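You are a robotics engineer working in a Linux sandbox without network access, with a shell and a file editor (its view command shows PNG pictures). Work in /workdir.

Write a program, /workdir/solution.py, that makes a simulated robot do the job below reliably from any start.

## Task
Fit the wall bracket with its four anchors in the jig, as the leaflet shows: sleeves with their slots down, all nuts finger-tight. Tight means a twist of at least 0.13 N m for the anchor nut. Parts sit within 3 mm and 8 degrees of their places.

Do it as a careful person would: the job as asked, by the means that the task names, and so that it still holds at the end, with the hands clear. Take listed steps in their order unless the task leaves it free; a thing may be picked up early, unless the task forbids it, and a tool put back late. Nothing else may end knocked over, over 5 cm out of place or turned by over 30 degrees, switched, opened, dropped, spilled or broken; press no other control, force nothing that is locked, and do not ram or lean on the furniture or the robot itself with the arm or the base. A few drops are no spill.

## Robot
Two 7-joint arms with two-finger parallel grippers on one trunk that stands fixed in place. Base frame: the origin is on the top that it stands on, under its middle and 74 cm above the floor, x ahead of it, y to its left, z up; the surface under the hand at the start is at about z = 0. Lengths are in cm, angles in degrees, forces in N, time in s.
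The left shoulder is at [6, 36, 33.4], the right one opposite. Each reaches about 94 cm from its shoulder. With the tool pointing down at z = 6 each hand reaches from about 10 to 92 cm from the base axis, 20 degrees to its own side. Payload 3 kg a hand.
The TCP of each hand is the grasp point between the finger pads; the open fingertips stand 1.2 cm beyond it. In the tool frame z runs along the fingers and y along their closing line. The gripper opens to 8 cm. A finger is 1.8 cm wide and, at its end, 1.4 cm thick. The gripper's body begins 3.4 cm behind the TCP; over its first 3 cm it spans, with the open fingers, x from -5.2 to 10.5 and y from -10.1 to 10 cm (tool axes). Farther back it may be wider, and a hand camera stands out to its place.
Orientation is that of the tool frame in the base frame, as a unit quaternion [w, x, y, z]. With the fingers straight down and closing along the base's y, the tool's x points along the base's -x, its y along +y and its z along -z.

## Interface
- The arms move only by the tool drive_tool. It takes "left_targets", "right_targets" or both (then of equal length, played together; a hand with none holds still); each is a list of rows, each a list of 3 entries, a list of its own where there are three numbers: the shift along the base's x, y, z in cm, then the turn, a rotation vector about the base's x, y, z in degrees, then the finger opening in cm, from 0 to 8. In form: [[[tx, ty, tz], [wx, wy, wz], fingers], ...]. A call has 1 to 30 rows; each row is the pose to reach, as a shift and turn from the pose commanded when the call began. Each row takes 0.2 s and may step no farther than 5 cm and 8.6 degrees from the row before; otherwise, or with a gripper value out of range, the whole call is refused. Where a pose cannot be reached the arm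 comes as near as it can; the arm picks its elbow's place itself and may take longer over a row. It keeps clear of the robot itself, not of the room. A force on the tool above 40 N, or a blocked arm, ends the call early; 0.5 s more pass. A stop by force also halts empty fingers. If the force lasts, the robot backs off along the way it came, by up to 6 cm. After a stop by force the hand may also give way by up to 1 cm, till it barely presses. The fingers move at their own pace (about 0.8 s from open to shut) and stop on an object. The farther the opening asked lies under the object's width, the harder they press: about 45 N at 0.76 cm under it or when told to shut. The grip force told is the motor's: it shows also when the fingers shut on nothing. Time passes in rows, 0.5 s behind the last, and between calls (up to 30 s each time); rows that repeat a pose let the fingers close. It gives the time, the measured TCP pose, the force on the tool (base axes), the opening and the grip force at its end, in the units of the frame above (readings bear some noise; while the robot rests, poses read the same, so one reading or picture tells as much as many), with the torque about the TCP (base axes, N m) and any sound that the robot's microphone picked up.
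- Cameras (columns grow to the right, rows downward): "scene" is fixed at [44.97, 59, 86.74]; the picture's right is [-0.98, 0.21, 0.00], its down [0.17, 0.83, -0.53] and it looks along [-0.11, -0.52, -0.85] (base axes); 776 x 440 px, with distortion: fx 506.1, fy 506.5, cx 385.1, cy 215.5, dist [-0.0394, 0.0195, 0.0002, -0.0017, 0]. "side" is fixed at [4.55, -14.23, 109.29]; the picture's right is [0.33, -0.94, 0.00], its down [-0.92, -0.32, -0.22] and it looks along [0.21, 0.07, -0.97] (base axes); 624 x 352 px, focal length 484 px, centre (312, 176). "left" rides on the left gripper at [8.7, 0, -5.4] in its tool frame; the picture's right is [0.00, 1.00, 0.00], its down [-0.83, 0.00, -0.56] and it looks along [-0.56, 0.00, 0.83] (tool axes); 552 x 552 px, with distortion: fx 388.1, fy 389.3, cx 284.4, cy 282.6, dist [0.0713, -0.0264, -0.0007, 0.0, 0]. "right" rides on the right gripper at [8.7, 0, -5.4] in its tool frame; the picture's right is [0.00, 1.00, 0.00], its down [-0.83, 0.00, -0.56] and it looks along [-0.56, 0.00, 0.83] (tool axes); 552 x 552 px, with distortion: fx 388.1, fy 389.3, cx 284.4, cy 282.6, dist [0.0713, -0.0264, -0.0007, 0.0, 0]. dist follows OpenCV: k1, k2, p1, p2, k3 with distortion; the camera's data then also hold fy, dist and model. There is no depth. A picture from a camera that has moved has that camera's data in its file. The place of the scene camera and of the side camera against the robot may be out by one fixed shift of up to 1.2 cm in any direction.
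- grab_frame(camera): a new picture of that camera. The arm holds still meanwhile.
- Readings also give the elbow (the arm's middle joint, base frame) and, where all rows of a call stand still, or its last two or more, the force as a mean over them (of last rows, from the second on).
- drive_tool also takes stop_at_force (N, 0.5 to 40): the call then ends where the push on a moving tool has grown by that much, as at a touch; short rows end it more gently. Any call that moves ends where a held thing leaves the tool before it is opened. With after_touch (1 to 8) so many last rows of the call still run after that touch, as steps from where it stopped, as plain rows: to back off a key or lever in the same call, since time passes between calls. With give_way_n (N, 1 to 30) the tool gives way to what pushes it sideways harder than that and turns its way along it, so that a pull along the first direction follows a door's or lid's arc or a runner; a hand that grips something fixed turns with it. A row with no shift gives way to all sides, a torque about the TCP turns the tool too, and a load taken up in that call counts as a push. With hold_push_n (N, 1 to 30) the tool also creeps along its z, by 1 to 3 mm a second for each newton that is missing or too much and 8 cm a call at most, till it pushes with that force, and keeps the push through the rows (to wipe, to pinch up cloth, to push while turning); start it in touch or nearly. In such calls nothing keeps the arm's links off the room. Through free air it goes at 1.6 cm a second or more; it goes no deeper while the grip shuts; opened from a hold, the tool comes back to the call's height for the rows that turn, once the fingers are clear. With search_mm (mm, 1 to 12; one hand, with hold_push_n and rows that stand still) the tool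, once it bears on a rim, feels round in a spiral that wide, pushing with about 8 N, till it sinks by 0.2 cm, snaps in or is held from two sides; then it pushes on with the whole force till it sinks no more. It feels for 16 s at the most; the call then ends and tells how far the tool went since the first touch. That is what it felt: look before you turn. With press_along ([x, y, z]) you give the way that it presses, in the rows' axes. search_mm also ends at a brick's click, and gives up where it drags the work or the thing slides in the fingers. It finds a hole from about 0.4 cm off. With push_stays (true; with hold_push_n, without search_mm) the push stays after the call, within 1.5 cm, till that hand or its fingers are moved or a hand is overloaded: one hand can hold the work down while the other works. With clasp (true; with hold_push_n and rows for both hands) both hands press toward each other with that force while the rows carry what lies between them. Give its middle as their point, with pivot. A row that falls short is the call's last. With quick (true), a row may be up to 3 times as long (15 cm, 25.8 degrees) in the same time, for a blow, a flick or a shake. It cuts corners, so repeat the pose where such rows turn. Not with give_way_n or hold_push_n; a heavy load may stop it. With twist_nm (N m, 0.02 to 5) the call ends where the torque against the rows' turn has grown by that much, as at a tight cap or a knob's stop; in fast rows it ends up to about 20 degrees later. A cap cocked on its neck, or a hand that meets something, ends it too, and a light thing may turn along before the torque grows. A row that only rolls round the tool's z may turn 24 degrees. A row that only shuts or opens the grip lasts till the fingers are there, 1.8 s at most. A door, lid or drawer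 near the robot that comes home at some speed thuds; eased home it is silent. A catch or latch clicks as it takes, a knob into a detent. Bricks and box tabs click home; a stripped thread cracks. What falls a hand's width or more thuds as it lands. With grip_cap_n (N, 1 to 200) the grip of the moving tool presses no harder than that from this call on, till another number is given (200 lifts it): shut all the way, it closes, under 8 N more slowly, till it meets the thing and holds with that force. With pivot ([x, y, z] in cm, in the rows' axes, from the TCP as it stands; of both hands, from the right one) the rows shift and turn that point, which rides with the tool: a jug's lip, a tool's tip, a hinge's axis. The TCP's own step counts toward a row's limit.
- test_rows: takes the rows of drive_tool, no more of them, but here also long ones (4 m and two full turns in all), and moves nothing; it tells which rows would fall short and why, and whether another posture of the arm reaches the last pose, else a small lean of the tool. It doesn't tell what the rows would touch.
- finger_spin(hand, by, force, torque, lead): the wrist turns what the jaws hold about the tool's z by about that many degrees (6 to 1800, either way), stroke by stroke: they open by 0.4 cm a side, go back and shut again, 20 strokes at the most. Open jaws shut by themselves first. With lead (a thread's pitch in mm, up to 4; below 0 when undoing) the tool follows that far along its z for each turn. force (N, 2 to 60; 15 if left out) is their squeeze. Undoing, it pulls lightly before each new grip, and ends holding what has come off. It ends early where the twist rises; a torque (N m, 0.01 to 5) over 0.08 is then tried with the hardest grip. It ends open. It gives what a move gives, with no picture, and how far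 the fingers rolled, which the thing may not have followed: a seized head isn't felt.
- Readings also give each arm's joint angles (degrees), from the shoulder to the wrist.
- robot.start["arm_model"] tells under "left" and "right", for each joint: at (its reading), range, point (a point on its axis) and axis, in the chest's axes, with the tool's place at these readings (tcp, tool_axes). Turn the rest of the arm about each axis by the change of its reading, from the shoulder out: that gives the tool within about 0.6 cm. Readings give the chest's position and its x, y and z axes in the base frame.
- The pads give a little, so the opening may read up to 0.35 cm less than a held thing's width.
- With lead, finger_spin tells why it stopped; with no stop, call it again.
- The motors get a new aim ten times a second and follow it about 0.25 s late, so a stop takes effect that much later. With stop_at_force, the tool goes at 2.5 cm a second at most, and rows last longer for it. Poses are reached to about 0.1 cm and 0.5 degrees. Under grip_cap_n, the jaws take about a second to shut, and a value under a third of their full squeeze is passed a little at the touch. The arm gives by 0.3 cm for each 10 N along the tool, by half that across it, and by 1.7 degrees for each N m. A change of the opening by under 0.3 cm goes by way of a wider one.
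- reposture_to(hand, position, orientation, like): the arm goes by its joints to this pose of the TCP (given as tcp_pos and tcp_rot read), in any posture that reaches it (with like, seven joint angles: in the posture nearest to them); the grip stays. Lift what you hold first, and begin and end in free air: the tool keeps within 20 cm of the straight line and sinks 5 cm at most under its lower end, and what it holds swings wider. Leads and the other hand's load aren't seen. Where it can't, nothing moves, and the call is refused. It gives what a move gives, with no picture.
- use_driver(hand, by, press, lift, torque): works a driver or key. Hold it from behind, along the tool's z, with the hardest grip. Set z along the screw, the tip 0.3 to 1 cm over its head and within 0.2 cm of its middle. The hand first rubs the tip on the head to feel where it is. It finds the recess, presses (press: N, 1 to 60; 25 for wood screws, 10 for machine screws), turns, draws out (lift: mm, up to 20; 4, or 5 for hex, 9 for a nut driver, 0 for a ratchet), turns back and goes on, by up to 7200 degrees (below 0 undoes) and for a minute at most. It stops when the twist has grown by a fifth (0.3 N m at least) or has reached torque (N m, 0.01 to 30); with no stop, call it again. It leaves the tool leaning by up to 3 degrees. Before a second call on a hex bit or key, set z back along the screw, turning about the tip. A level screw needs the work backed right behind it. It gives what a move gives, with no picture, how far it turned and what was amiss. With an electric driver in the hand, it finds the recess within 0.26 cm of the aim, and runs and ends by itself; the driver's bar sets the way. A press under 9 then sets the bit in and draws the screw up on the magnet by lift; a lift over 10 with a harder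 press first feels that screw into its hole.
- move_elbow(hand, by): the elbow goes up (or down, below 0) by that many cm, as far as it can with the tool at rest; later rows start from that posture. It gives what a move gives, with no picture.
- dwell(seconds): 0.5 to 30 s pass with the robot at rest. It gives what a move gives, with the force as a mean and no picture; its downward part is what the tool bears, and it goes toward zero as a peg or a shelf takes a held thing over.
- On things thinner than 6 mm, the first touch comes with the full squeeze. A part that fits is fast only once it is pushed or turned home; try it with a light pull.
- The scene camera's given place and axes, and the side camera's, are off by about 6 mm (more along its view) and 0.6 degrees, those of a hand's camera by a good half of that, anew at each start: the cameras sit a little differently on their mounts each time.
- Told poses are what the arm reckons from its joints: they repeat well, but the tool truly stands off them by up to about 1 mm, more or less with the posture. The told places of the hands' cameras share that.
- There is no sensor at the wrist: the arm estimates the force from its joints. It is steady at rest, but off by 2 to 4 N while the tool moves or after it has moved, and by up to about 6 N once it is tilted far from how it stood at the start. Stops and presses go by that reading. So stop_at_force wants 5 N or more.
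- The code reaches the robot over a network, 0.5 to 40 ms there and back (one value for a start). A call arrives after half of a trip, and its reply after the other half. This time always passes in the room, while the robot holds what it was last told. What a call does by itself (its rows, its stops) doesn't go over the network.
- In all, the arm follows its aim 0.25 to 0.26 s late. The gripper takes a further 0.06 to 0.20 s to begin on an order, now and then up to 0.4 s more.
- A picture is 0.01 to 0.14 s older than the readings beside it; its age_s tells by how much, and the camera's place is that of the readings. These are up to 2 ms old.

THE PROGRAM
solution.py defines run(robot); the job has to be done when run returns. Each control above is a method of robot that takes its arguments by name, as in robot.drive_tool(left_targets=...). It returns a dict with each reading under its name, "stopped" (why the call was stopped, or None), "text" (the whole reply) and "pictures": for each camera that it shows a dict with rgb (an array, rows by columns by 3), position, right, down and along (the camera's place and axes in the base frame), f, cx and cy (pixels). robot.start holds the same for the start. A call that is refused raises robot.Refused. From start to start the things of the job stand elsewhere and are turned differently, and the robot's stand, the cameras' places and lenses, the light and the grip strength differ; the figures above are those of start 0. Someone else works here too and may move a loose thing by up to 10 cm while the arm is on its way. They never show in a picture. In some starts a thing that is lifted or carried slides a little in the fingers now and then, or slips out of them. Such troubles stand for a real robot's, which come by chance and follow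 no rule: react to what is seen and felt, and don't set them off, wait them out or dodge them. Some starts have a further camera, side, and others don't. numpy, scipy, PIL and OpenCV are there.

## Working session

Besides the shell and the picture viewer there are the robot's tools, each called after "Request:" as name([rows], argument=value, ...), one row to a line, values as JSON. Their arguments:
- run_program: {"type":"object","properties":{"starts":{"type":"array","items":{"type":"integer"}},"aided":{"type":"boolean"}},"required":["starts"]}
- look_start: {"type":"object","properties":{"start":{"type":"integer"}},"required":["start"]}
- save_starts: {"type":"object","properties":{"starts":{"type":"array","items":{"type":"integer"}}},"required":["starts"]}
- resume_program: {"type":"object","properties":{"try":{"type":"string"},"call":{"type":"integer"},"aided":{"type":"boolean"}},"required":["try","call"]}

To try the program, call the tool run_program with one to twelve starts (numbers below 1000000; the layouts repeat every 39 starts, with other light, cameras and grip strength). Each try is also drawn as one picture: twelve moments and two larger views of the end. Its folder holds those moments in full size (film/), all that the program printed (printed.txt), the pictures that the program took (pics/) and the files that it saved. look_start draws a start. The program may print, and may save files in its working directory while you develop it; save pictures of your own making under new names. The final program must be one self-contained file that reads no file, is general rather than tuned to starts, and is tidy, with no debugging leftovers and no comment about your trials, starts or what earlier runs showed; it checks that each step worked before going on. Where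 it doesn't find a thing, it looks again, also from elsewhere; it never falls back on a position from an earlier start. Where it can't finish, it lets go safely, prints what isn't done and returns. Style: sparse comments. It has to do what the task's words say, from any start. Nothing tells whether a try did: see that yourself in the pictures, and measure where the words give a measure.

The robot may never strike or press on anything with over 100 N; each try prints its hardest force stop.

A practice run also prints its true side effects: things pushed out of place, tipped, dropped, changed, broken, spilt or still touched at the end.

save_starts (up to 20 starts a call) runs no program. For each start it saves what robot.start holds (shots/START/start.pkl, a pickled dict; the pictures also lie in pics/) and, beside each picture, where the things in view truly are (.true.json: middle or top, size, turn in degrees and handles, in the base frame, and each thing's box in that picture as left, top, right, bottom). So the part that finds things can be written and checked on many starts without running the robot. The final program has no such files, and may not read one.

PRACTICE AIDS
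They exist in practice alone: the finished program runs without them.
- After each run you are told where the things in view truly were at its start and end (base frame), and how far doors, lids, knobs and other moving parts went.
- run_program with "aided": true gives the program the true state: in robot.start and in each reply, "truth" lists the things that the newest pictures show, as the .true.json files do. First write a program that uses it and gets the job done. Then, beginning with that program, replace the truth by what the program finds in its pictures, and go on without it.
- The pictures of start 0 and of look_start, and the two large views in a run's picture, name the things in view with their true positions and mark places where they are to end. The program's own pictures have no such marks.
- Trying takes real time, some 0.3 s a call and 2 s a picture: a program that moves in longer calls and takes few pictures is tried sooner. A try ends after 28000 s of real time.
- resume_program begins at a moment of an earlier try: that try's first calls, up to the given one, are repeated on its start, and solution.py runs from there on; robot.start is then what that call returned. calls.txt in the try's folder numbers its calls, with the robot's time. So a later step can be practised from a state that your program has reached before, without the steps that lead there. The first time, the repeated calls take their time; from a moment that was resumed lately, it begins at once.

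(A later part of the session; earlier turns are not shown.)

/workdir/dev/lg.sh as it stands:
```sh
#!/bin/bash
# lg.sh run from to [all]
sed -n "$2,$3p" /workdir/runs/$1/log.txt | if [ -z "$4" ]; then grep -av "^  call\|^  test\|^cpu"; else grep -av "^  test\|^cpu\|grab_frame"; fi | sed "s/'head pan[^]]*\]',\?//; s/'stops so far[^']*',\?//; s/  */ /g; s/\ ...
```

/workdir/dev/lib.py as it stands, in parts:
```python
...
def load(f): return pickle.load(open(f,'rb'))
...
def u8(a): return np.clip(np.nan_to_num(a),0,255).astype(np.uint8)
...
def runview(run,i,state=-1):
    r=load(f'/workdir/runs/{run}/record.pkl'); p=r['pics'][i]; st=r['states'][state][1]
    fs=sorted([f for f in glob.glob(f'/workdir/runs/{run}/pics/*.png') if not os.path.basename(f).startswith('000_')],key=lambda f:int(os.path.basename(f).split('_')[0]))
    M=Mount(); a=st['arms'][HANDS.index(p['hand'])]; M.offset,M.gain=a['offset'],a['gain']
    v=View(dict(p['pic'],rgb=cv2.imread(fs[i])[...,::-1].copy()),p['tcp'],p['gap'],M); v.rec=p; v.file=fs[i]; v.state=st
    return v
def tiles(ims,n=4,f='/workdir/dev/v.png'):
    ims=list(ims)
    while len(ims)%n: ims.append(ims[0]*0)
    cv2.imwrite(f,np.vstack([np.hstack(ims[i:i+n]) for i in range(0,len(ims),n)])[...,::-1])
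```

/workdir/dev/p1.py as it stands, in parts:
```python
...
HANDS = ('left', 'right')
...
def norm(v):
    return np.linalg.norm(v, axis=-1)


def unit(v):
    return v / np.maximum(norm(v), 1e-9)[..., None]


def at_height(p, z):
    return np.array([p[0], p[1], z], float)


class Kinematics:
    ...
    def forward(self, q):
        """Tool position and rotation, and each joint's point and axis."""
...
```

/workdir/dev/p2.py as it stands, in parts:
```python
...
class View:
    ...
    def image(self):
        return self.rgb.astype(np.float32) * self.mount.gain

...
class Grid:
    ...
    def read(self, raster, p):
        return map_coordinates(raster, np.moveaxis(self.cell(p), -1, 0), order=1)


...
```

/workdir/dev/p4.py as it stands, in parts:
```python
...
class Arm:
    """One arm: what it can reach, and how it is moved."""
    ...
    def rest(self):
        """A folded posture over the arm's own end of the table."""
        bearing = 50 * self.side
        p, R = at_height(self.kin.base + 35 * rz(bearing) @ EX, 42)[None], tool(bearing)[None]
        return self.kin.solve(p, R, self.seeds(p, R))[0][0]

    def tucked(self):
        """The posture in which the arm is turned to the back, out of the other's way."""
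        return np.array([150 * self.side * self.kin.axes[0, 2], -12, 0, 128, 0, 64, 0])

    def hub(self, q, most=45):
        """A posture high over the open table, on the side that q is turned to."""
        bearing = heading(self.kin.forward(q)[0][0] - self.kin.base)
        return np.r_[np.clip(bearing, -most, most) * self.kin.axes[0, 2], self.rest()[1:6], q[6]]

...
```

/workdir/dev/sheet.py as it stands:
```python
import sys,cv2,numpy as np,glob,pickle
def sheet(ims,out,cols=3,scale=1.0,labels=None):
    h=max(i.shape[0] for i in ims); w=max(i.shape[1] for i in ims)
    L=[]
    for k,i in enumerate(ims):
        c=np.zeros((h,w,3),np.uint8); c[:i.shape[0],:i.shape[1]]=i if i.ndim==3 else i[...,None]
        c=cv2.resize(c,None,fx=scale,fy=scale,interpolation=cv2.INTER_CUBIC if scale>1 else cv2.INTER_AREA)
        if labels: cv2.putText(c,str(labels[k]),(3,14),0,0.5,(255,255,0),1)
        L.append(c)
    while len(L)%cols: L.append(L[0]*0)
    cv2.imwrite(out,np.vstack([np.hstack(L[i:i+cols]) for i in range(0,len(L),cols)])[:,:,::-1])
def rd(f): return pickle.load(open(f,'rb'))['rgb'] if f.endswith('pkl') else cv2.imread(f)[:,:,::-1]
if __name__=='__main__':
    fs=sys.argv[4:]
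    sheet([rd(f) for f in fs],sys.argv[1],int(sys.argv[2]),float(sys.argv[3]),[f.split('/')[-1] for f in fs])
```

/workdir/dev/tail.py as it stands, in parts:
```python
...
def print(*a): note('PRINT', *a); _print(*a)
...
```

```bash
cd /workdir/dev; cat > rf.py <<'E'
import glob,re,sys
for d in sorted(glob.glob('../runs/%s*'%sys.argv[1])):
    L=open(d+'/log.txt',errors='ignore').read().split('\n'); seen=set()
    for i,l in enumerate(L):
        if 'REFUSED' in l:
            pv=next(x for x in L[i::-1] if x.startswith('  call')); nx=[x for x in L[i:] if x.startswith('  call')][:3]
            ctx=next(x for x in L[i::-1] if x.startswith(('pick','set aside','PRINT','CHECK','survey','mount')))
            f=lambda x:re.sub(r'\s+',' ',x.split()[1]+' '+x.split()[2][:2]+' '+re.search(r'\[[^]]*\]',x).group(0))
            k=ctx[:60]
            if k in seen: continue
            seen.add(k)
            print(d[-3:],i+1,re.sub(r'\s+',' ',ctx)[:75],'|',f(pv),'->',' ; '.join(f(x) for x in nx[:2]))
E
python3 rf.py 018; python3 - <<'E'
from lib import *
r=load('/workdir/runs/018_start220/record.pkl'); rd=r['states'][0][1]['readings']
A=[Arm(None,h,rd) for h in HANDS]
a=A[0]; print(a.kin.low,a.kin.high); q=a.tucked(); p,R,pts,ax=a.kin.forward(q); print(p,pts[0]); print(a.rest(), a.kin.forward(a.rest())[0])
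E
```

```text
218 108 pick right <bolt [23.73 34.82 5.88] y0 t0 s0.53> yaw -180 pitch 0 cost 0.95 | right re [ 30.78 -11.26 41.96] -> right dr [23.68 34.8 21.52] ; right gr [23.68 34.8 21.52]
218 147 pick right <bolt [26.69 38.84 5.83] y-0 t0 s0.50> yaw -240 pitch 0 cost 0.4 | right dr [35.19 13.24 17.66] -> right re [ 30.82 -11.22 41.98] ; right dr [27.12 38.29 22.21]
218 273 pick right <bolt [26.69 38.84 5.83] y-0 t0 s0.50> yaw -180 pitch 0 cost 1.6 | right dr [28.94 13.3 17.86] -> right re [ 30.79 -11.3 41.94] ; right dr [27.11 38.53 22.17]
218 281 pick right <bolt [26.69 38.84 5.83] y-0 t0 s0.50> yaw -216 pitch 0 cost 2.8 | right dr [27.14 38.51 22.2 ] -> right re [ 30.79 -11.23 42.01] ; right dr [27.14 38.38 22.17]
218 1040 pick left <nut [ 8.47 -8.79 0.36] y34 t0 s0.81> yaw -246 pitch 0 cost 3.23  | left re [28.55 62.82 41.99] -> left re [30.75 11.24 41.99] ; left dr [ 9.36 -8.6 17.97]
219 133 pick right <bolt [26.98 36.85 5.73] y0 t0 s0.59> yaw 48 pitch 0 cost 0.35 [ | right dr [37.97 -7.86 17.58] -> right re [ 30.73 -11.26 42.05] ; right dr [27.02 36.88 21.43]
219 213 pick right <bolt [26.35 46.85 5.8 ] y0 t0 s0.59> yaw 72 pitch -20 cost 1.81 | right dr [35.24 12.77 17.88] -> right re [ 30.76 -11.3 42. ] ; right dr [29.25 44.04 25.37]
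219 465 pick right <sleeve [19.2 38. 2.95] y-0 t0 s0.64> yaw -168 pitch -20 cost 3. | right re [ 30.75 -11.23 42.02] -> right dr [20.13 37.35 19.34] ; right dr [20.16 37.34 19.36]
220 138 pick right <bolt [27.87 35.83 5.77] y0 t0 s0.52> yaw 36 pitch 0 cost 0.19 [ | right dr [35.26 18.22 17.64] -> right re [ 30.77 -11.3 41.99] ; right dr [27.89 35.93 21.5 ]
220 195 pick right <bolt [28.28 40.81 5.78] y0 t0 s0.54> yaw 36 pitch 0 cost 0.81 [ | right dr [35.12 7.77 17.6 ] -> right re [ 30.79 -11.22 42.01] ; right dr [29.2 40.09 23. ]
220 203 pick right <bolt [28.68 45.77 5.82] y0 t0 s0.50> yaw 72 pitch -20 cost 1.81 | right dr [29.22 40.08 23.02] -> right re [ 30.74 -11.21 42.01] ; right dr [28.64 45.63 21.47]
221 200 pick right <bolt [22.24 35.39 5.9 ] y0 t0 s0.47> yaw -204 pitch 0 cost 1.15 | right dr [35.25 12.95 17.61] -> right re [ 30.72 -11.2 42.02] ; right dr [22.31 35.37 21.48]
221 692 pick right <sleeve [ 38.3 -37.98 0.81] y-116 t90 s0.50> yaw -116 pitch 42 c | right dr [ 37.39 -39.79 17.95] -> right re [ 30.81 -11.24 42.02] ; right re [29.01 2.07 21.76]
223 130 pick right <bolt [26.14 36.17 5.82] y0 t0 s0.54> yaw 36 pitch 0 cost 1.03 [ | right re [ 28.54 -62.81 42.02] -> right re [ 30.73 -11.2 41.96] ; right dr [26.15 36.16 21.52]
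223 170 pick right <bolt [25.82 41.18 5.8 ] y0 t0 s0.50> yaw 36 pitch 0 cost 0.67 [ | right dr [34.96 23.32 17.66] -> right re [ 30.78 -11.29 41.96] ; right dr [28.5 39.03 25.48]
223 178 pick right <bolt [25.44 46.19 5.76] y0 t0 s0.53> yaw 72 pitch -20 cost 1.85 | right dr [28.53 39.02 25.5 ] -> right re [ 30.7 -11.27 41.98] ; right dr [29.12 42.35 26.22]
223 186 pick right <bolt [25.82 41.18 5.8 ] y0 t0 s0.50> yaw 60 pitch 0 cost 1.81 [ | right dr [29.14 42.33 26.24] -> right dr [29.14 42.33 26.24] ; right dr [29.14 42.33 26.24]
223 407 pick right <bolt [25.52 46.2 5.87] y0 t0 s0.46> yaw -108 pitch 20 cost 3.07 | right gr [ 23.11 -32.97 30.66] -> right re [ 30.84 -11.25 42. ] ; right dr [28.6 42.97 25.51]
223 415 pick right <bolt [25.82 41.17 5.79] y0 t0 s0.54> yaw -108 pitch 0 cost 3.02 | right dr [28.65 42.95 25.55] -> right dr [28.65 42.95 25.55] ; right dr [28.65 42.95 25.55]
224 109 pick right <bolt [24.97 38.48 5.87] y0 t0 s0.50> yaw -216 pitch 0 cost 0.4  | right dr [41.97 2.18 17.59] -> right re [ 30.8 -11.25 41.96] ; right dr [26.41 37.04 23.67]
224 118 pick right <bolt [24.97 38.48 5.87] y0 t0 s0.50> yaw 48 pitch 0 cost 1.63 [ | right re [ 30.77 -11.24 42.04] -> right dr [26.15 37.39 23.1 ] ; right dr [26.17 37.39 23.14]
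224 124 pick right <bolt [24.29 43.43 5.89] y0 t0 s0.57> yaw -36 pitch 20 cost 1.73 | right dr [26.17 37.39 23.14] -> right re [ 30.81 -11.27 42.01] ; right dr [24.34 43.41 21.38]
224 166 pick right <bolt [23.66 48.43 5.87] y0 t0 s0.57> yaw 72 pitch -20 cost 2.1  | right dr [35.21 23.21 17.84] -> right re [ 30.75 -11.26 41.99] ; right dr [29.47 43.2 28.39]
224 1761 CHECKPOINT 55 end call 1140 clock 1674.8 | right re [ 28.46 -62.8 42.02] -> 
225 694 pick left <washer [ 24.46 -41.86 2.13] y0 t0 s0.68> yaw -64 pitch 0 cost 1. | left dr [ 31.97 -12.13 20.44] -> left re [30.71 11.26 42.02] ; left dr [ 28.14 -39.23 22.46]
225 748 pick left <washer [ 24.46 -41.86 2.13] y0 t0 s0.68> yaw -240 pitch 0 cost 3 | left dr [35.25 -6.5 20.58] -> left re [30.72 11.18 42.02] ; left dr [ 28.22 -39.17 22.46]
225 756 pick left <washer [ 24.96 -46.83 2.12] y0 t0 s0.73> yaw -264 pitch 20 cost  | left dr [ 28.22 -39.17 22.46] -> left re [30.76 11.29 42.07] ; left dr [ 27.05 -44.8 20.19]
225 764 pick left <washer [ 23.95 -36.89 2.06] y0 t0 s0.69> yaw -240 pitch -10 cost | left dr [ 27.02 -44.77 20.16] -> left dr [ 24.03 -37.04 17.09] ; left gr [ 24.03 -37.04 17.09]
226 210 pick right <bolt [20.93 35.15 5.89] y0 t0 s0.46> yaw -192 pitch -20 cost 1. | right dr [35.22 2.43 17.88] -> right re [ 30.69 -11.22 42.01] ; right dr [21.04 35.11 21.46]
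226 249 pick right <bolt [21.15 40.17 5.85] y0 t0 s0.52> yaw -192 pitch -20 cost 1. | right dr [28.7 12.97 17.89] -> right re [ 30.74 -11.31 42.01] ; right dr [21.25 40.21 21.5 ]
251 200 pick right <bolt [24.47 40.17 5.78] y0 t0 s0.55> yaw 60 pitch 0 cost 0.53 [ | right dr [35.38 13.18 17.64] -> right re [ 30.75 -11.22 41.96] ; right dr [27.7 37.06 26.16]
251 209 pick right <bolt [23.09 35.36 5.79] y0 t0 s0.50> yaw 36 pitch 0 cost 0.7 [7 | right re [ 30.75 -11.2 41.96] -> right dr [24.76 33.55 23.89] ; right dr [24.79 33.53 23.93]
251 253 pick right <bolt [24.47 40.17 5.78] y0 t0 s0.55> yaw -156 pitch 0 cost 1.78 | right dr [35.17 2.81 17.59] -> right re [ 30.79 -11.28 41.98] ; right dr [27.66 37.13 26.08]
251 261 pick right <bolt [23.09 35.36 5.79] y0 t0 s0.50> yaw -156 pitch 0 cost 1.73 | right dr [27.68 37.11 26.1 ] -> right re [ 30.76 -11.31 42.02] ; right dr [24.82 33.62 23.84]
251 269 pick right <bolt [24.47 40.17 5.78] y0 t0 s0.55> yaw -132 pitch 0 cost 2.85 | right dr [24.82 33.61 23.83] -> right dr [24.82 33.61 23.84] ; right dr [24.82 33.61 23.84]
251 275 pick right <bolt [23.09 35.36 5.79] y0 t0 s0.50> yaw -192 pitch 0 cost 2.98 | right dr [24.82 33.61 23.84] -> right dr [23.05 35.36 21.45] ; right gr [23.05 35.36 21.45]
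252 206 pick right <bolt [22.92 36.54 5.87] y-0 t0 s0.44> yaw -204 pitch 0 cost 1.0 | right dr [35.31 23.16 17.63] -> right dr [26.64 33.7 20.53] ; right dr [22.84 36.58 21.51]
252 251 pick right <bolt [21.26 41.24 5.87] y0 t0 s0.46> yaw -12 pitch 30 cost 2.2  | right dr [35.15 12.93 17.6 ] -> right re [ 30.8 -11.27 41.99] ; right dr [24.56 38.6 25.96]
252 377 pick right <sleeve [42.7 26.23 2.98] y0 t0 s0.65> yaw 60 pitch 0 cost 0.91  | left re [28.54 62.79 41.98] -> left dr [28.54 62.8 41.98] ; left re [36.12 15.13 21.02]
256 119 pick right <bolt [19.71 33.44 5.83] y0 t0 s0.52> yaw -192 pitch -20 cost 2. | right re [ 28.49 -62.78 41.96] -> right re [ 30.67 -11.25 42.01] ; right dr [19.85 33.36 21.41]
256 160 pick right <bolt [20.2 38.42 5.9 ] y0 t0 s0.39> yaw -180 pitch -20 cost 2.1 | right dr [30.32 12.62 17.9 ] -> right re [ 30.71 -11.29 42.05] ; right dr [20.85 38.1 22.05]
[-164.  -99. -164.    6. -164.  -33. -209.] [164.  99. 164. 174. 164. 179. 119.]
[[-35.94  60.21  35.91]] [[  6.    36.    33.41]
 [  6.    36.    33.41]
 [ 11.69  32.71  64.32]
 [  4.7   36.75  66.04]
 [-28.32  55.82  56.61]
 [-28.32  55.82  56.61]
 [-35.94  60.21  45.91]]
[-50.   -38.23   0.   141.28   0.01  76.95   0.01] [[28.5  62.81 42.  ]]
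```

View /workdir/runs/018_start220/film.png

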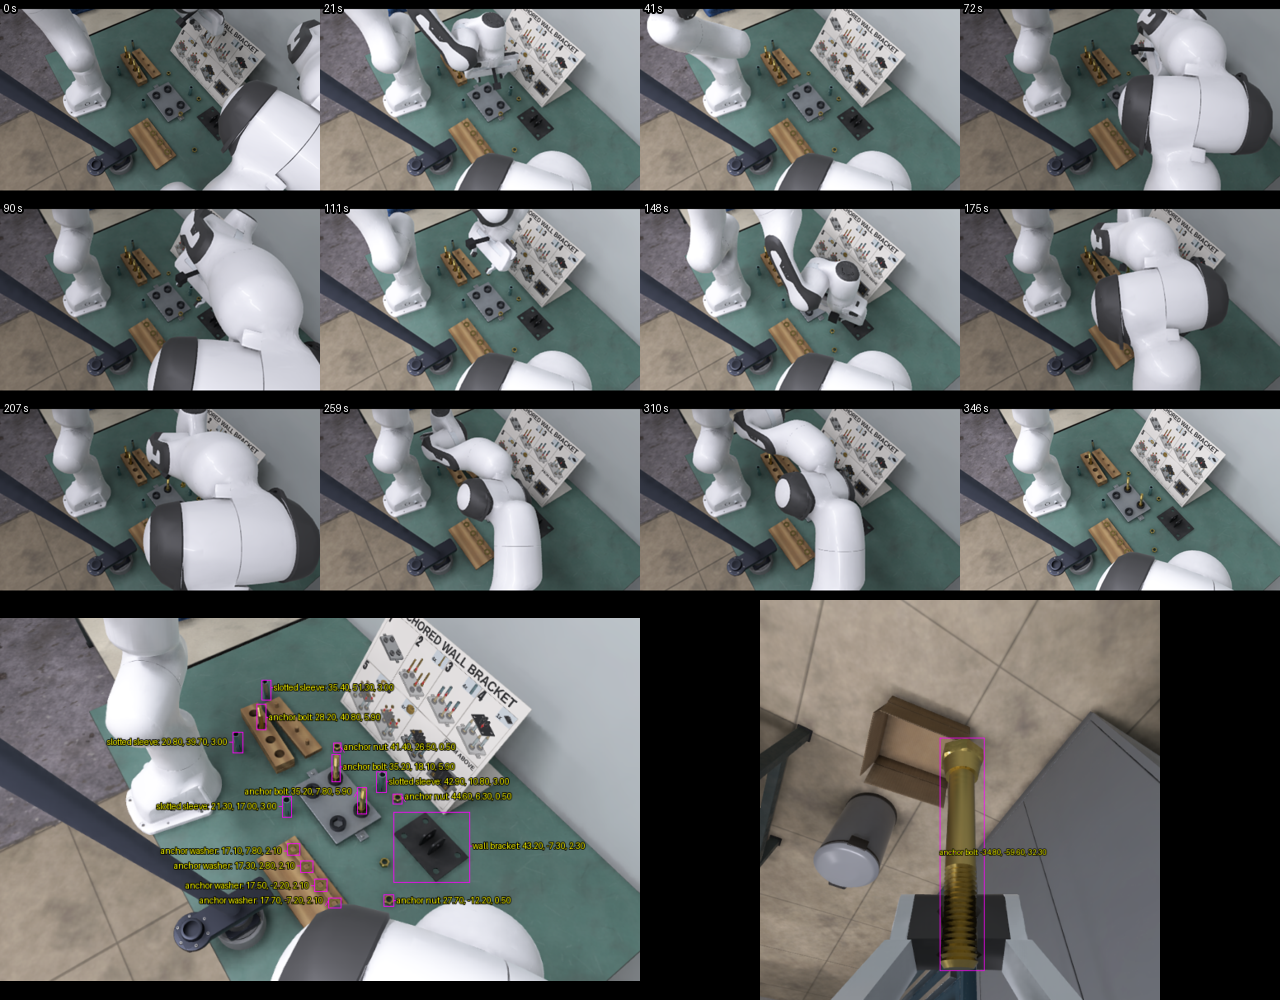

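```bash
cd /workdir/dev; W=200 ./lg.sh 018_start252 368 382 all; W=200 ./lg.sh 018_start224 1755 1763 all; W=260 ./lg.sh 018_start251 200 212 all; grep -a "^  test" ../runs/018_start251/log.txt | grep -a "fall short" | head -3 | cut -c1-400
```

```text
 tip 0 [-0. -0.04 9.39] 0.63
 tip 1 [-0.05 0.08 9.4 ] 0.65
 tip 2 [0.01 -0.08 9.4 ] 0.69
 tip 3 [-0.02 0.08 9.4 ] 0.83
 seated? bolt 3 [-0.02 0.07 -0.04] 0.74 0.0 0.0
CHECKPOINT 12 advance sleeve252 clock 391.4
pick right <sleeve [42.7 26.23 2.98] y0 t0 s0.65> yaw 60 pitch 0 cost 0.91 [59.47 39.87 0.01 82.45 0. 57.68 -0.53]
left rp 405.6 [28.54 62.79 41.98] 1.89 0.1 [-0.7, -0.8, -1.5] [-48.5 -38.3 -1.2 141.3 -0.7 76.8 0.8] #253 
 REFUSED rp it found no way there; nothing moved
PRINT Trying again: an arm could not be turned out of the way
left dr 406.6 [28.54 62.8 41.98] 1.89 0.0 [-0.3, -0.8, -1.8] [-48.4 -38.2 -1.2 141.3 -0.8 76.9 0.8] #255 
left rp 409.7 [36.12 15.13 21.02] 1.89 0.0 [-0.4, 0.6, -1.4] [34.7 -13.8 0. 151.7 0. 54.1 -0.3] #256 
 TRUTH bolt [35.2, 12.8, 5.9] y88 t0
 seated? nut 1 [-0.02 0.01 -0.07] 0.54 0.1 27.9
 seated? nut 2 [0. -0.01 -0.02] 0.69 0.2 -10.9
 seated? nut 3 [-0. 0.02 -0.06] 0.66 0.1 -11.0
CHECKPOINT 55 end1140 clock 1674.8
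right dr 1676.4 [36.77 16.69 21. ] 2.69 0.0 [-0.7, 0.8, -0.3] [57.8 20.3 -0.9 109.4 14.7 54.8 63.6] #1141
right rp 1680.1 [28.46 -62.8 42.02] 2.69 0.0 [0.1, -0.5, -1.5] [-48.5 -38.1 -1.3 141.1 -0.6 77.2 0.9] #1142
 REFUSED rp it found no way there; nothing moved
PRINT While clearing the hands: an arm could not be turned out of the way
PRINT done
 REFUSED rp it found no way there; nothing moved
right rp 265.6 [30.75 -11.22 41.96] 2.52 0.0 [0.1, -0.5, -0.7] [43.4 -38.2 1.2 141.3 0.8 76.8 15.6] #162 
 REFUSED rp it found no way there; nothing moved
right dr 270.3 [27.7 37.06 26.16] 2.52 0.1 [0.0, -0.2, 0.3] [50.7 52.1 40.9 59.8 -32. 78.2 28.8] #164 ['right hand out of reach, approached as far as the arm can: row 16 (row 16: the arm would meet the other arm; short by 1.2 cm and 1.0 degrees)']
right dr 271.2 [27.7 37.05 26.15] 2.52 0.1 [0.0, -0.4, 0.9] [50.6 52. 40.9 60. -31.9 78. 28.9] #165 
CHECKPOINT 5 advance bolt165 clock 271.2
pick right <bolt [23.09 35.36 5.79] y0 t0 s0.50> yaw 36 pitch 0 cost 0.7 [76.53 39.92 0.01 77.18 -0.01 62.9 40.54]
right rp 274.6 [30.75 -11.2 41.96] 2.52 0.1 [-1.0, 0.2, 1.3] [44.1 -38.1 0.7 141.2 0.4 76.9 40.2] #166 
 REFUSED rp it found no way there; nothing moved
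right dr 278.9 [24.76 33.55 23.89] 2.52 0.1 [0.1, -0.8, 0.6] [55.2 38.7 26.7 80.2 -18. 65.2 49.8] #168 ['right hand out of reach, approached as far as the arm can: row 15 (row 15: the arm would meet the other arm; short by 1.8 cm and 1.0 degrees)']
right dr 279.8 [24.79 33.53 23.93] 2.52 0.1 [0.0, -0.5, 0.1] [55.1 38.6 26.7 80.3 -17.9 65.2 49.8] #169 
```

```bash
cd /workdir/dev; cat > k1.py <<'E'
from lib import *
import re
r=load('/workdir/runs/018_start220/record.pkl'); rd=r['states'][0][1]['readings']
A={h:Arm(None,h,rd) for h in HANDS}; A['left'].other=A['right']; A['right'].other=A['left']
def segs(a,q):
    tcp,rot,p,_=a.kin.forward(q); p=p[0]; z=rot[0][:,2]; tcp=tcp[0]
    ch=[at_height(p[1],0),p[1],p[2],p[3],p[4],p[6],tcp-7*z]
    return np.array([np.linspace(u,v,20) for u,v in zip(ch,ch[1:])])
N=['base','upper','elb','fore','wrist','hand']
seen=set()
for d in sorted(glob.glob('../runs/018*')):
  for l in open(d+'/log.txt',errors='ignore'):
    if l.startswith('  call') and 'meet the other arm' in l:
        h=l.split()[1]; B=re.findall(r'\[([^]]*)\]',l); q=np.array(B[2].split(),float); k=tuple((q/4).round())
        if k in seen: continue
        seen.add(k); a=A[h]; S,T=segs(a,q),segs(a.other,a.other.tucked())
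        D=norm(S[:,None,:,None]-T[None,:,None,:]); m=D.min((2,3)); 
        i,j=np.unravel_index(m.argmin(),m.shape); u,v=np.unravel_index(D[i,j].argmin(),(20,20))
        print(d[-3:],h,B[0],'j3',q[2],N[i],u,N[j],v,round(m.min(),1),'| base',m[:,0].min().round(1),'upper',m[3:,1].round(1),'elb',m[:,2].min().round(1))
a=A['left']
for t in ([0,-45,0,60,0,100,0],[0,-40,0,70,0,110,0],[-20,-40,0,70,0,110,0],[0,-35,0,75,0,120,0]):
    t=np.array(t,float); p,R,pts,_=a.kin.forward(t); print(t,p,pts[0][[2,3,4,6]].ravel())
    for s in (a.rest(),a.hub(a.rest(),0),a.hub(-a.rest())):
        P=a.kin.forward(np.linspace(s,t,30))[0]; u=unit(P[-1]-P[0]); print('   dev',norm(np.cross(P-P[0],u)).max().round(1),P[:,2].min().round(1),P[:,0].max().round(1))
E
python3 k1.py
```

```text
218 right 27.12 38.29 22.21 j3 51.5 wrist 1 upper 8 19.7 | base 21.1 upper [19.7 19.7 21.2] elb 26.5
218 right 27.11 38.53 22.17 j3 53.4 wrist 1 upper 8 19.7 | base 21.2 upper [19.7 19.7 21.2] elb 26.7
218 right 27.14 38.38 22.17 j3 50.3 wrist 1 upper 8 19.6 | base 21.1 upper [19.6 19.6 21.2] elb 26.5
219 right 29.25 44.04 25.37 j3 39.5 wrist 1 upper 8 19.6 | base 22.1 upper [19.6 19.6 22.2] elb 26.9
219 right 20.13 37.35 19.34 j3 53.0 hand 19 base 15 16.6 | base 16.6 upper [20.  18.2 18.1] elb 29.2
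220 right 29.2  40.09 23.   j3 46.6 fore 18 upper 9 20.1 | base 23.1 upper [20.1 20.2 23.3] elb 26.4
220 right 28.73 45.57 23.18 j3 34.9 fore 19 upper 6 19.4 | base 21.2 upper [19.4 19.4 22.5] elb 28.6
223 right 28.5  39.03 25.48 j3 53.3 fore 19 upper 10 19.7 | base 22.7 upper [19.7 19.7 22. ] elb 24.5
223 right 29.12 42.35 26.22 j3 28.9 wrist 2 upper 8 19.3 | base 22.0 upper [19.3 19.3 21.6] elb 26.0
223 right 28.6  42.97 25.51 j3 34.0 wrist 3 upper 7 19.2 | base 21.5 upper [19.2 19.2 21.4] elb 26.5
223 right 18.67 36.39 20.85 j3 8.5 hand 19 base 15 17.8 | base 17.8 upper [24.3 20.8 19.4] elb 32.2
224 right 26.41 37.04 23.67 j3 47.2 wrist 3 upper 8 19.1 | base 20.5 upper [19.1 19.1 20.1] elb 25.2
224 right 26.15 37.39 23.1  j3 51.5 wrist 5 upper 7 19.0 | base 20.2 upper [19.1 19.  19.9] elb 25.6
224 right 29.47 43.2  28.39 j3 45.4 wrist 1 upper 10 19.2 | base 23.0 upper [19.2 19.2 21.7] elb 24.3
225 left  28.14 -39.23  22.46 j3 51.1 fore 19 upper 8 20.1 | base 22.2 upper [20.1 20.1 22.3] elb 26.7
225 left  28.22 -39.17  22.46 j3 48.1 fore 19 upper 8 20.1 | base 22.2 upper [20.1 20.1 22.3] elb 26.7
225 left  27.05 -44.8   20.19 j3 32.1 wrist 3 upper 4 19.5 | base 20.2 upper [19.6 19.5 21.7] elb 30.5
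225 left  26.08 -40.68  17.1  j3 74.9 fore 19 upper 5 19.6 | base 20.3 upper [19.6 19.6 21.6] elb 30.3
251 right 27.7  37.06 26.16 j3 40.9 fore 19 upper 11 19.2 | base 21.7 upper [19.2 19.2 20.9] elb 23.7
251 right 24.76 33.55 23.89 j3 26.7 wrist 9 upper 6 17.9 | base 18.8 upper [18.3 17.9 18.4] elb 24.5
251 right 27.66 37.13 26.08 j3 43.0 wrist 1 upper 10 19.3 | base 21.7 upper [19.3 19.3 20.9] elb 23.8
251 right 24.82 33.62 23.84 j3 27.0 wrist 9 upper 6 17.9 | base 18.9 upper [18.2 17.9 18.5] elb 24.4
252 right 24.56 38.6  25.96 j3 16.4 hand 19 upper 2 21.7 | base 21.8 upper [22.8 22.2 21.7] elb 27.2
256 right 20.85 38.1  22.05 j3 52.0 hand 19 base 16 17.2 | base 17.2 upper [20.1 18.3 17.9] elb 27.6
[  0. -45.   0.  60.   0. 100.   0.] [[ 13.95  36.01 100.04]] [-16.35  36.    55.75 -10.51  36.    61.59  -8.53  36.   100.81   4.88  36.   104.27]
   dev 15.1 42.0 36.3
   dev 12.3 42.0 43.1
   dev 14.6 42.0 37.3
[  0. -40.   0.  70.   0. 110.   0.] [[24.12 36.   90.1 ]] [-14.32  36.    57.62  -7.99  36.    62.92   4.07  36.   100.3   17.69  36.    97.76]
   dev 10.7 42.0 36.7
   dev 8.0 42.0 42.5
   dev 10.2 42.0 37.5
[-20. -40.   0.  70.   0. 110.   0.] [[23.03 42.2  90.1 ]] [-13.09  29.05  57.62  -7.15  31.21  62.92   4.19  35.34 100.3   16.98  40.    97.76]
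   dev 9.0 42.0 33.8
   dev 8.4 42.0 42.4
   dev 8.7 42.0 34.9
[  0. -35.   0.  75.   0. 120.   0.] [[28.36 36.   82.3 ]] [-12.13  36.    59.3   -5.36  36.    64.03  13.    36.    98.74  24.93  36.    91.7 ]
   dev 8.6 42.0 36.7
   dev 5.7 42.0 42.0
   dev 8.0 42.0 37.3
```

```bash
cd /workdir/dev; grep -an "PRINT\|CHECKPOINT.* washer\|seated? washer" ../runs/018_start218/log.txt | sed -n 1,40p | cut -c1-150
```

```text
537:CHECKPOINT 22 advance washer call 340 clock 517.5
569:CHECKPOINT 23 washer 0 call 361 clock 540.5
576:  seated? washer 0 [-0.03  0.17 -0.09] 0.64 0.1 0.1
578:CHECKPOINT 24 advance washer call 364 clock 542.9
610:CHECKPOINT 25 washer 1 call 386 clock 579.4
617:  seated? washer 1 [-0.15  0.14 -0.14] 0.75 0.2 0.2
619:CHECKPOINT 26 advance washer call 389 clock 582.1
657:CHECKPOINT 27 washer 2 call 412 clock 606.7
664:  seated? washer 2 [-0.36  0.18 -0.04] 0.56 0.0 0.0
673:  seated? washer 2 [-0.36  0.18 -0.04] 0.56 0.0 0.0
681:  seated? washer 2 [-0.25  0.18 -0.  ] 0.48 0.0 0.0
683:CHECKPOINT 28 advance washer call 420 clock 617.3
714:CHECKPOINT 29 washer 3 call 440 clock 639.4
721:  seated? washer 3 [ 0.02 -0.14 -0.08] 0.57 0.1 0.1
1789:PRINT Not done: 1 x nut not fitted; 4 x nut not tightened
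```

```bash
cd /workdir/dev; W=260 ./lg.sh 018_start218 1038 1062 all
```

```text
right rp 1020.0 [-36.04 -60.2 35.86] 2.65 0.1 [-0.4, -1.6, 0.0] [-145.2 -11.9 -4.6 127.9 -1. 63.9 0.7] #654 
left rp 1023.4 [28.55 62.82 41.99] 2.63 0.0 [-2.0, 0.1, -0.3] [-49. -38.1 -0.7 141.2 -0.5 77.1 0.6] #655 
 REFUSED rp it found no way there; nothing moved
left rp 1027.9 [30.75 11.24 41.99] 2.63 0.0 [1.5, -1.2, 0.8] [45.7 -38.1 -0.5 141.1 -0.5 77.1 -158.4] #657 
 REFUSED rp it found no way there; nothing moved
left dr 1030.9 [9.36 -8.6 17.97] 3.22 0.0 [1.5, 0.1, -0.2] [66.3 -2.4 19.5 147.1 1.7 35. -160.5] #659 ["left hand out of reach, approached as far as the arm can: row 12 (row 12: the arm would meet the robot's body; short by 1.2 cm and 1.0 degrees)"]
left dr 1031.8 [9.36 -8.63 17.95] 3.22 0.0 [1.1, -0.1, -1.2] [66.3 -2.3 19.5 147. 1.6 34.9 -160.5] #660 
CHECKPOINT 37 advance nut660 clock 1031.8
pick left <nut [8.47 -8.79 0.36] y34 t0 s0.81> yaw -266 pitch 0 cost 3.63 [86.86 -0.84 -0.01 146.9 0. 33.93 -178.91]
left dr 1035.2 [8.72 -8.81 17.28] 3.22 0.1 [0.1, -1.0, -1.4] [160.5 -3.7 -74.7 146.9 -6. 34.2 -171.2] #661 ["left hand out of reach, approached as far as the arm can: row 3 (row 3: the arm would meet the robot's body; short by 0.2 cm and 4.0 degrees)"]
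left dr 1036.1 [8.71 -8.81 17.27] 3.22 0.0 [-0.3, -0.9, -0.8] [160.5 -3.7 -74.7 146.9 -6. 34.1 -171.1] #663 
CHECKPOINT 38 advance nut663 clock 1036.1
pick left <nut [8.47 -8.79 0.36] y34 t0 s0.81> yaw -246 pitch 0 cost 11.14 [86.86 -0.84 -0.01 146.91 0. 33.93 -158.91]
left dr 1037.3 [8.68 -8.77 20.44] 3.22 0.1 [0.1, 0.3, -2.0] [150. -11.9 -64.6 145.6 -16.4 40.5 -163.4] #664 
 REFUSED rp it found no way there; nothing moved
left rp 1041.0 [30.84 11.25 42. ] 3.22 0.0 [-0.4, -0.5, -0.7] [45.8 -37.9 -0.7 141. -0.4 77.2 -158.5] #666 
 REFUSED rp it found no way there; nothing moved
left dr 1044.0 [9.47 -8.64 18. ] 3.22 0.1 [1.4, -1.1, -0.9] [66.3 -2.3 19.5 147. 0.9 35.1 -159.6] #668 ["left hand out of reach, approached as far as the arm can: row 12 (row 12: the arm would meet the robot's body; short by 1.3 cm and 1.0 degrees)"]
left dr 1044.9 [9.5 -8.64 18.02] 3.22 0.1 [0.7, -0.7, -0.6] [66.3 -2.3 19.5 147. 1. 35. -159.7] #669 
CHECKPOINT 39 advance nut669 clock 1044.9
pick left <nut [8.47 -8.79 0.36] y34 t0 s0.81> yaw -266 pitch 0 cost 12.33 [86.86 -0.84 -0.01 146.9 0. 33.93 -178.91]
```

```bash
cd /workdir/dev; W=230 ./lg.sh 018_start218 640 684 all | grep -av "^ tip [013]"; cat > t.py <<'E'
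from lib import *
run='018_start218'; r=load(f'/workdir/runs/{run}/record.pkl')
idx=[i for i,p in enumerate(r['pics']) if 404<=p['call']<=420]
ims=[]
for i in idx:
    v=runview(run,i); print(i,v.rec['call'],v.rec['by'][-2:]); ims.append(cv2.resize(u8(v.image()*1.2),(400,400)))
tiles(ims,3)
E
python3 t.py
```

```text
 in fingers washer [-0.04 -0.01 0.02 -0.21 0.84 -0. ] 0.71 grid [-0.12 0. 0.08 0. 0. 0. ] 0.67
 tip 2 [0.17 0.01 9.4 ] 0.76
left dr 599.4 [28.98 13.19 16.85] 2.47 20.5 [-0.2, -0.6, -1.0] [50.2 -20.9 -6.5 168.8 -3.8 32.7 -160.7] #405 
 TRUTH bracket [32.0, 8.0, 11.1] y-91 t0 sleeve [28.8, 13.2, 5.8] y-6 t0 washer [28.9, 13.2, 16.1] y-50 t1 bolt [28.8, 13.2, 5.9] y-29 t0
 in fingers washer [-0.03 -0. 0.02 -0.11 -0.23 -0. ] 0.67 grid [0. 0. 0. 0. 0. 0.] 0.67
 tip 2 [0.19 -0. 9.4 ] 0.8
left dr 600.3 [28.96 13.1 16.85] 2.47 19.5 [0.9, 0.1, -1.3] [50. -20.8 -6. 168.7 -4.6 32.7 -160.3] #407 
left dr 601.5 [29.09 13.15 12.03] 2.47 19.9 [0.9, -1.3, -0.9] [50.8 -9.8 -7.1 169.2 -3.3 21.4 -161.2] #408 
left dr 602.4 [29. 13.1 12.14] 2.47 20.5 [-0.8, -0.5, -0.1] [50.8 -10.1 -6.9 169.3 -3.4 21.6 -161.1] #409 
left dr 603.3 [28.97 13.1 12.06] 2.47 20.2 [-0.6, -0.5, -0.8] [50.9 -9.8 -7. 169.3 -3.3 21.3 -161.1] #410 
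left dr 604.2 [29.1 13.14 12.04] 2.47 20.2 [-0.5, -0.9, -1.3] [50.8 -9.8 -7. 169.2 -3.3 21.3 -161.2] #411 
left dr 606.7 [29.14 13.1 11.15] 2.44 20.3 [-0.1, 0.0, 1.0] [51. -7.4 -7.2 169. -2.9 19.2 -161.5] #412 ["stopped in row 9 (left hand): touch
 lowered washer 2 short 0.24 off [0.11 -0.02]
CHECKPOINT 27 washer 2412 clock 606.7
left dr 607.6 [29.14 13.1 11.14] 3.25 0.0 [0.0, -0.2, 0.0] [51. -7.4 -7.2 169. -2.9 19.2 -161.5] #413 
left dr 608.9 [29.14 13.13 16.89] 3.25 0.1 [0.4, -0.3, -1.4] [50.1 -20.6 -6.6 168.5 -4.3 32.9 -160.5] #414 
 TRUTH bracket [32.0, 8.0, 11.1] y-91 t0 sleeve [28.8, 13.2, 5.8] y-6 t0 washer [29.0, 13.2, 10.3] y-55 t46 bolt [28.8, 13.2, 5.9] y-29 t0
 tip 2 [0.3 -0.02 9.4 ] 0.55
 seated? washer 2 [-0.36 0.18 -0.04] 0.56 0.0 0.0
left dr 609.7 [29.08 13.18 20.42] 3.25 0.0 [0.1, -0.6, -0.8] [50. -27.3 -6.3 167.1 -4.4 40.9 -160.3] #416 
left rp 614.1 [35.4 4.31 21.01] 3.25 0.1 [-0.4, 0.6, -0.8] [44.7 -3. 2.5 139.7 -0.1 55.4 0.2] #417 
 TRUTH bracket [32.0, 8.0, 11.1] y-91 t0 washer [35.1, 2.9, 9.3] y-71 t0 bolt [35.2, 2.8, 5.9] y-149 t0 sleeve [35.2, 2.8, 5.8] y109 t0
 tip 2 [0.3 -0.02 9.4 ] 0.56
 seated? washer 2 [-0.36 0.18 -0.04] 0.56 0.0 0.0
left dr 617.3 [36.2 10.72 20.97] 3.25 0.0 [-0.3, -0.9, -0.5] [39.9 -13.1 -3.5 152.6 14.7 45.2 58.4] #419 
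 TRUTH bracket [32.0, 8.0, 11.1] y-91 t0 washer [35.2, 13.2, 9.3] y-109 t0 bolt [35.2, 13.2, 5.9] y-150 t0 sleeve [35.2, 13.2, 5.8] y9 t0
 tip 2 [0.2 -0.02 9.38] 0.45
 seated? washer 2 [-0.25 0.18 -0. ] 0.48 0.0 0.0
CHECKPOINT 28 advance washer420 clock 617.3
pick left <washer [29.52 -25.61 2.06] y0 t0 s0.64> yaw -64 pitch 0 cost 1.05 [69.11 29.78 0. 101.54 0. 48.68 5.12]
88 404 ['line_up', 'check_load']
89 406 ['line_up', 'check_load']
90 415 ['install', 'confirm']
91 418 ['confirm', 'views_of_jig']
92 420 ['confirm', 'views_of_jig']
```

View /workdir/dev/v.png

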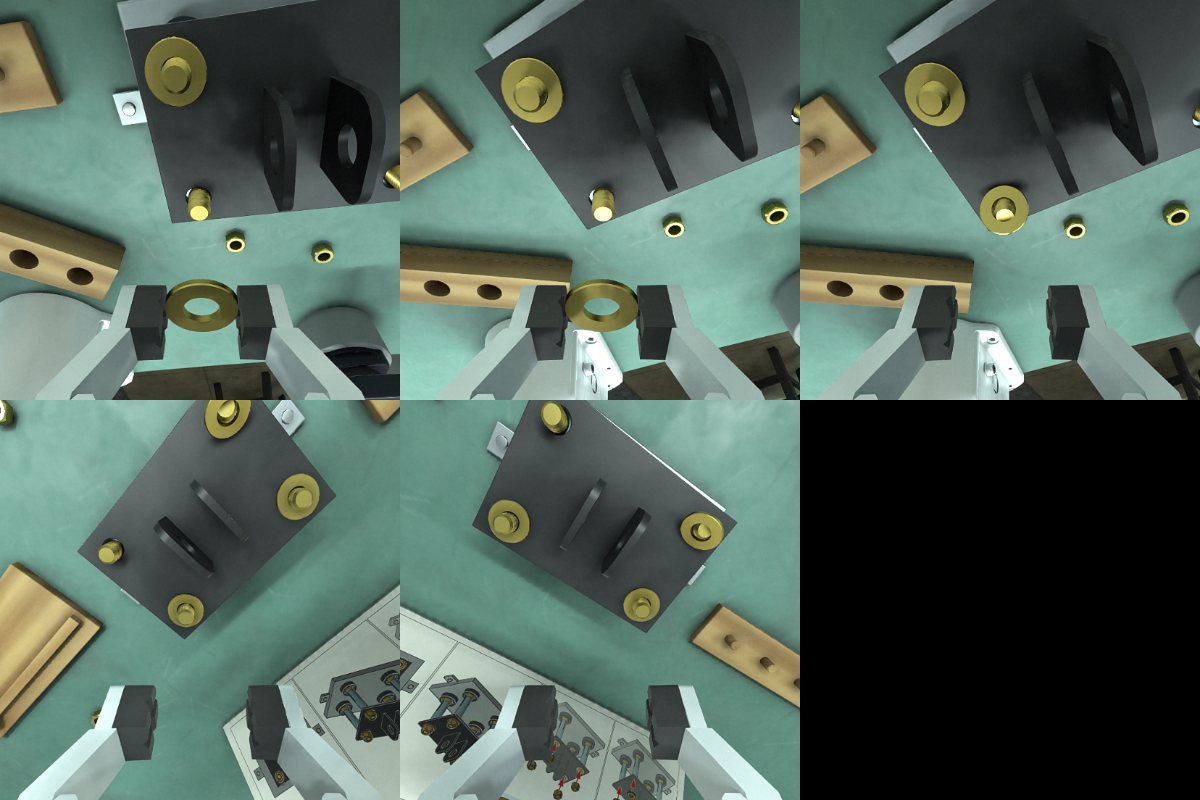

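```bash
cd /workdir/runs; for k in washer sleeve nut bolt bracket; do echo "== $k"; for d in 018*; do echo -n "${d: -3}: "; grep -a "lowered $k" $d/log.txt | sed 's/  lowered [a-z]* //; s/short //; s/off //; s/  */ /g; s/\[ /[/; s/ \]/]/' | awk -v k=$k '{ if (k=="washer") printf "%s:%s%s,%s ", $1,$2,$3,$4; else printf "%s:%s ", $1,$2 }'; echo; done; done
```

```text
== washer
218: 0:-0.01[0.,-0.] 1:0.06[0.,0.02] 2:0.24[0.11,-0.02] 3:-0.04[-0.05,-0.] 
219: 0:0.04[-0.03,0.05] 1:-0.1[-0.03,-0.02] 2:0.02[-0.07,-0.01] 3:-0.01[0.03,-0.02] 
220: 
221: 0:0.01[0.01,0.08] 1:0.02[0.03,0.09] 2:-0.03[0.04,0.03] 3:0.05[0.04,-0.02] 
222: 0:0.03[-0.,0.06] 1:0.02[0.03,0.02] 2:-0.0[0.02,0.02] 3:0.04[-0.01,0.05] 
223: 0:0.03[0.01,0.01] 1:0.03[0.04,-0.] 2:0.03[-0.,0.11] 
224: 0:0.51[-0.02,0.03] 0:0.1[0.03,-0.04] 1:-0.01[0.02,-0.07] 2:-0.0[0.01,0.04] 3:0.51[0.06,-0.03] 3:0.5[0.,0.07] 3:0.49[-0.04,-0.03] 3:0.49[-0.02,0.02] 3:0.48[0.07,-0.07] 3:0.07[0.07,0.07] 
225: 0:0.03[0.,-0.04] 1:0.39[0.06,-0.06] 1:0.06[-0.09,0.03] 2:0.05[-0.06,-0.01] 3:-0.01[-0.02,0.] 
226: 0:0.02[-0.01,0.03] 1:0.51[0.1,0.02] 1:0.46[-0.03,0.01] 1:0.49[0.05,0.02] 1:0.49[0.06,0.05] 1:0.5[0.04,0.] 1:-0.02[0.02,0.07] 2:-0.01[0.02,-0.06] 3:0.49[0.02,-0.07] 3:0.05[0.04,0.03] 
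251: 0:0.53[0.11,0.01] 0:0.0[-0.04,-0.06] 1:-0.03[-0.05,0.03] 2:0.0[-0.05,0.06] 3:0.51[0.1,-0.04] 3:-0.07[0.04,-0.03] 
252: 0:0.05[0.01,0.08] 1:0.04[-0.03,0.04] 2:0.51[0.02,-0.03] 2:0.07[0.03,0.04] 3:0.04[-0.07,-0.01] 
256: 0:-0.0[-0.04,-0.02] 1:-0.04[-0.01,-0.02] 2:0.4[0.06,0.1] 2:-0.02[0.05,0.01] 3:0.42[0.08,0.02] 3:0.1[0.05,-0.04] 
== sleeve
218: 0:0.05 1:0.03 2:0.01 3:0.06 
219: 0:-0.11 1:0.0 2:-0.01 3:-0.03 
220: 
221: 0:6.53 0:6.54 0:6.56 0:6.53 0:6.55 0:0.05 1:-0.05 2:0.07 3:0.03 
222: 0:0.0 1:-0.1 2:-0.07 3:-0.04 
223: 0:0.04 1:-0.03 2:0.01 3:0.05 
224: 0:-0.07 1:0.01 2:0.02 3:6.56 3:6.54 3:-0.04 
225: 0:0.05 1:-0.02 2:0.08 3:6.54 3:6.54 3:6.53 3:6.55 3:6.55 3:0.04 
226: 0:6.54 0:6.55 0:6.56 0:6.55 0:6.54 0:-0.0 1:-0.04 2:-0.02 3:6.54 3:-0.02 
251: 0:0.02 1:0.05 2:0.05 3:-0.0 
252: 0:0.01 1:0.01 2:-0.01 3:0.01 
256: 0:-0.02 1:-0.01 2:0.07 3:-0.05 
== nut
218: 0:-0.11 1:-0.03 2:0.55 2:0.17 2:-0.12 2:-0.16 
219: 0:-0.14 1:-0.05 2:-0.12 3:-0.15 
220: 
221: 0:-0.15 1:-0.15 2:-0.07 3:-0.09 
222: 0:-0.12 1:-0.07 2:-0.11 3:0.01 
223: 0:0.37 0:0.4 0:0.39 0:0.4 0:0.44 
224: 0:-0.08 1:-0.16 2:-0.09 3:-0.05 
225: 0:-0.09 1:-0.07 2:-0.14 3:-0.09 
226: 0:-0.16 1:-0.14 2:0.1 3:-0.11 
251: 0:-0.18 1:-0.04 2:-0.07 3:0.07 
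252: 0:-0.02 1:-0.03 2:-0.07 3:-0.14 
256: 0:-0.09 1:0.07 2:-0.16 3:0.01 
== bolt
218: 0:0.01 1:0.7 1:0.71 1:-0.12 2:0.74 2:-0.12 3:-0.12 
219: 0:-0.12 1:-0.35 2:-0.21 3:-0.26 
220: 0:-0.07 1:0.57 1:-0.22 
221: 0:-0.21 1:-0.03 2:-0.14 3:-0.15 
222: 0:-0.04 1:-0.22 2:-0.01 3:0.02 
223: 0:-0.2 1:-0.17 2:-0.18 3:1.12 3:1.09 3:1.11 3:1.1 3:1.09 3:-0.05 
224: 0:-0.24 1:-0.23 2:-0.14 3:1.04 3:1.05 3:1.04 3:1.03 3:1.04 3:0.18 
225: 0:-0.02 1:-0.22 2:-0.22 3:-0.36 
226: 0:0.03 1:-0.12 2:-0.11 3:0.64 3:-0.15 
251: 0:-0.09 1:-0.04 2:-0.06 3:0.31 
252: 0:-0.05 1:0.02 2:0.02 3:0.7 3:0.08 
256: 0:-0.16 1:0.0 2:-0.02 3:1.05 3:1.16 3:0.25 
== bracket
218: 0:-0.07 
219: 0:-0.12 
220: 
221: 0:-0.11 
222: 0:-0.1 
223: 0:-0.11 
224: 0:-0.11 
225: 0:-0.11 
226: 0:1.58 0:-0.1 
251: 0:-0.07 
252: 0:-0.12 
256: 0:-0.08 
```

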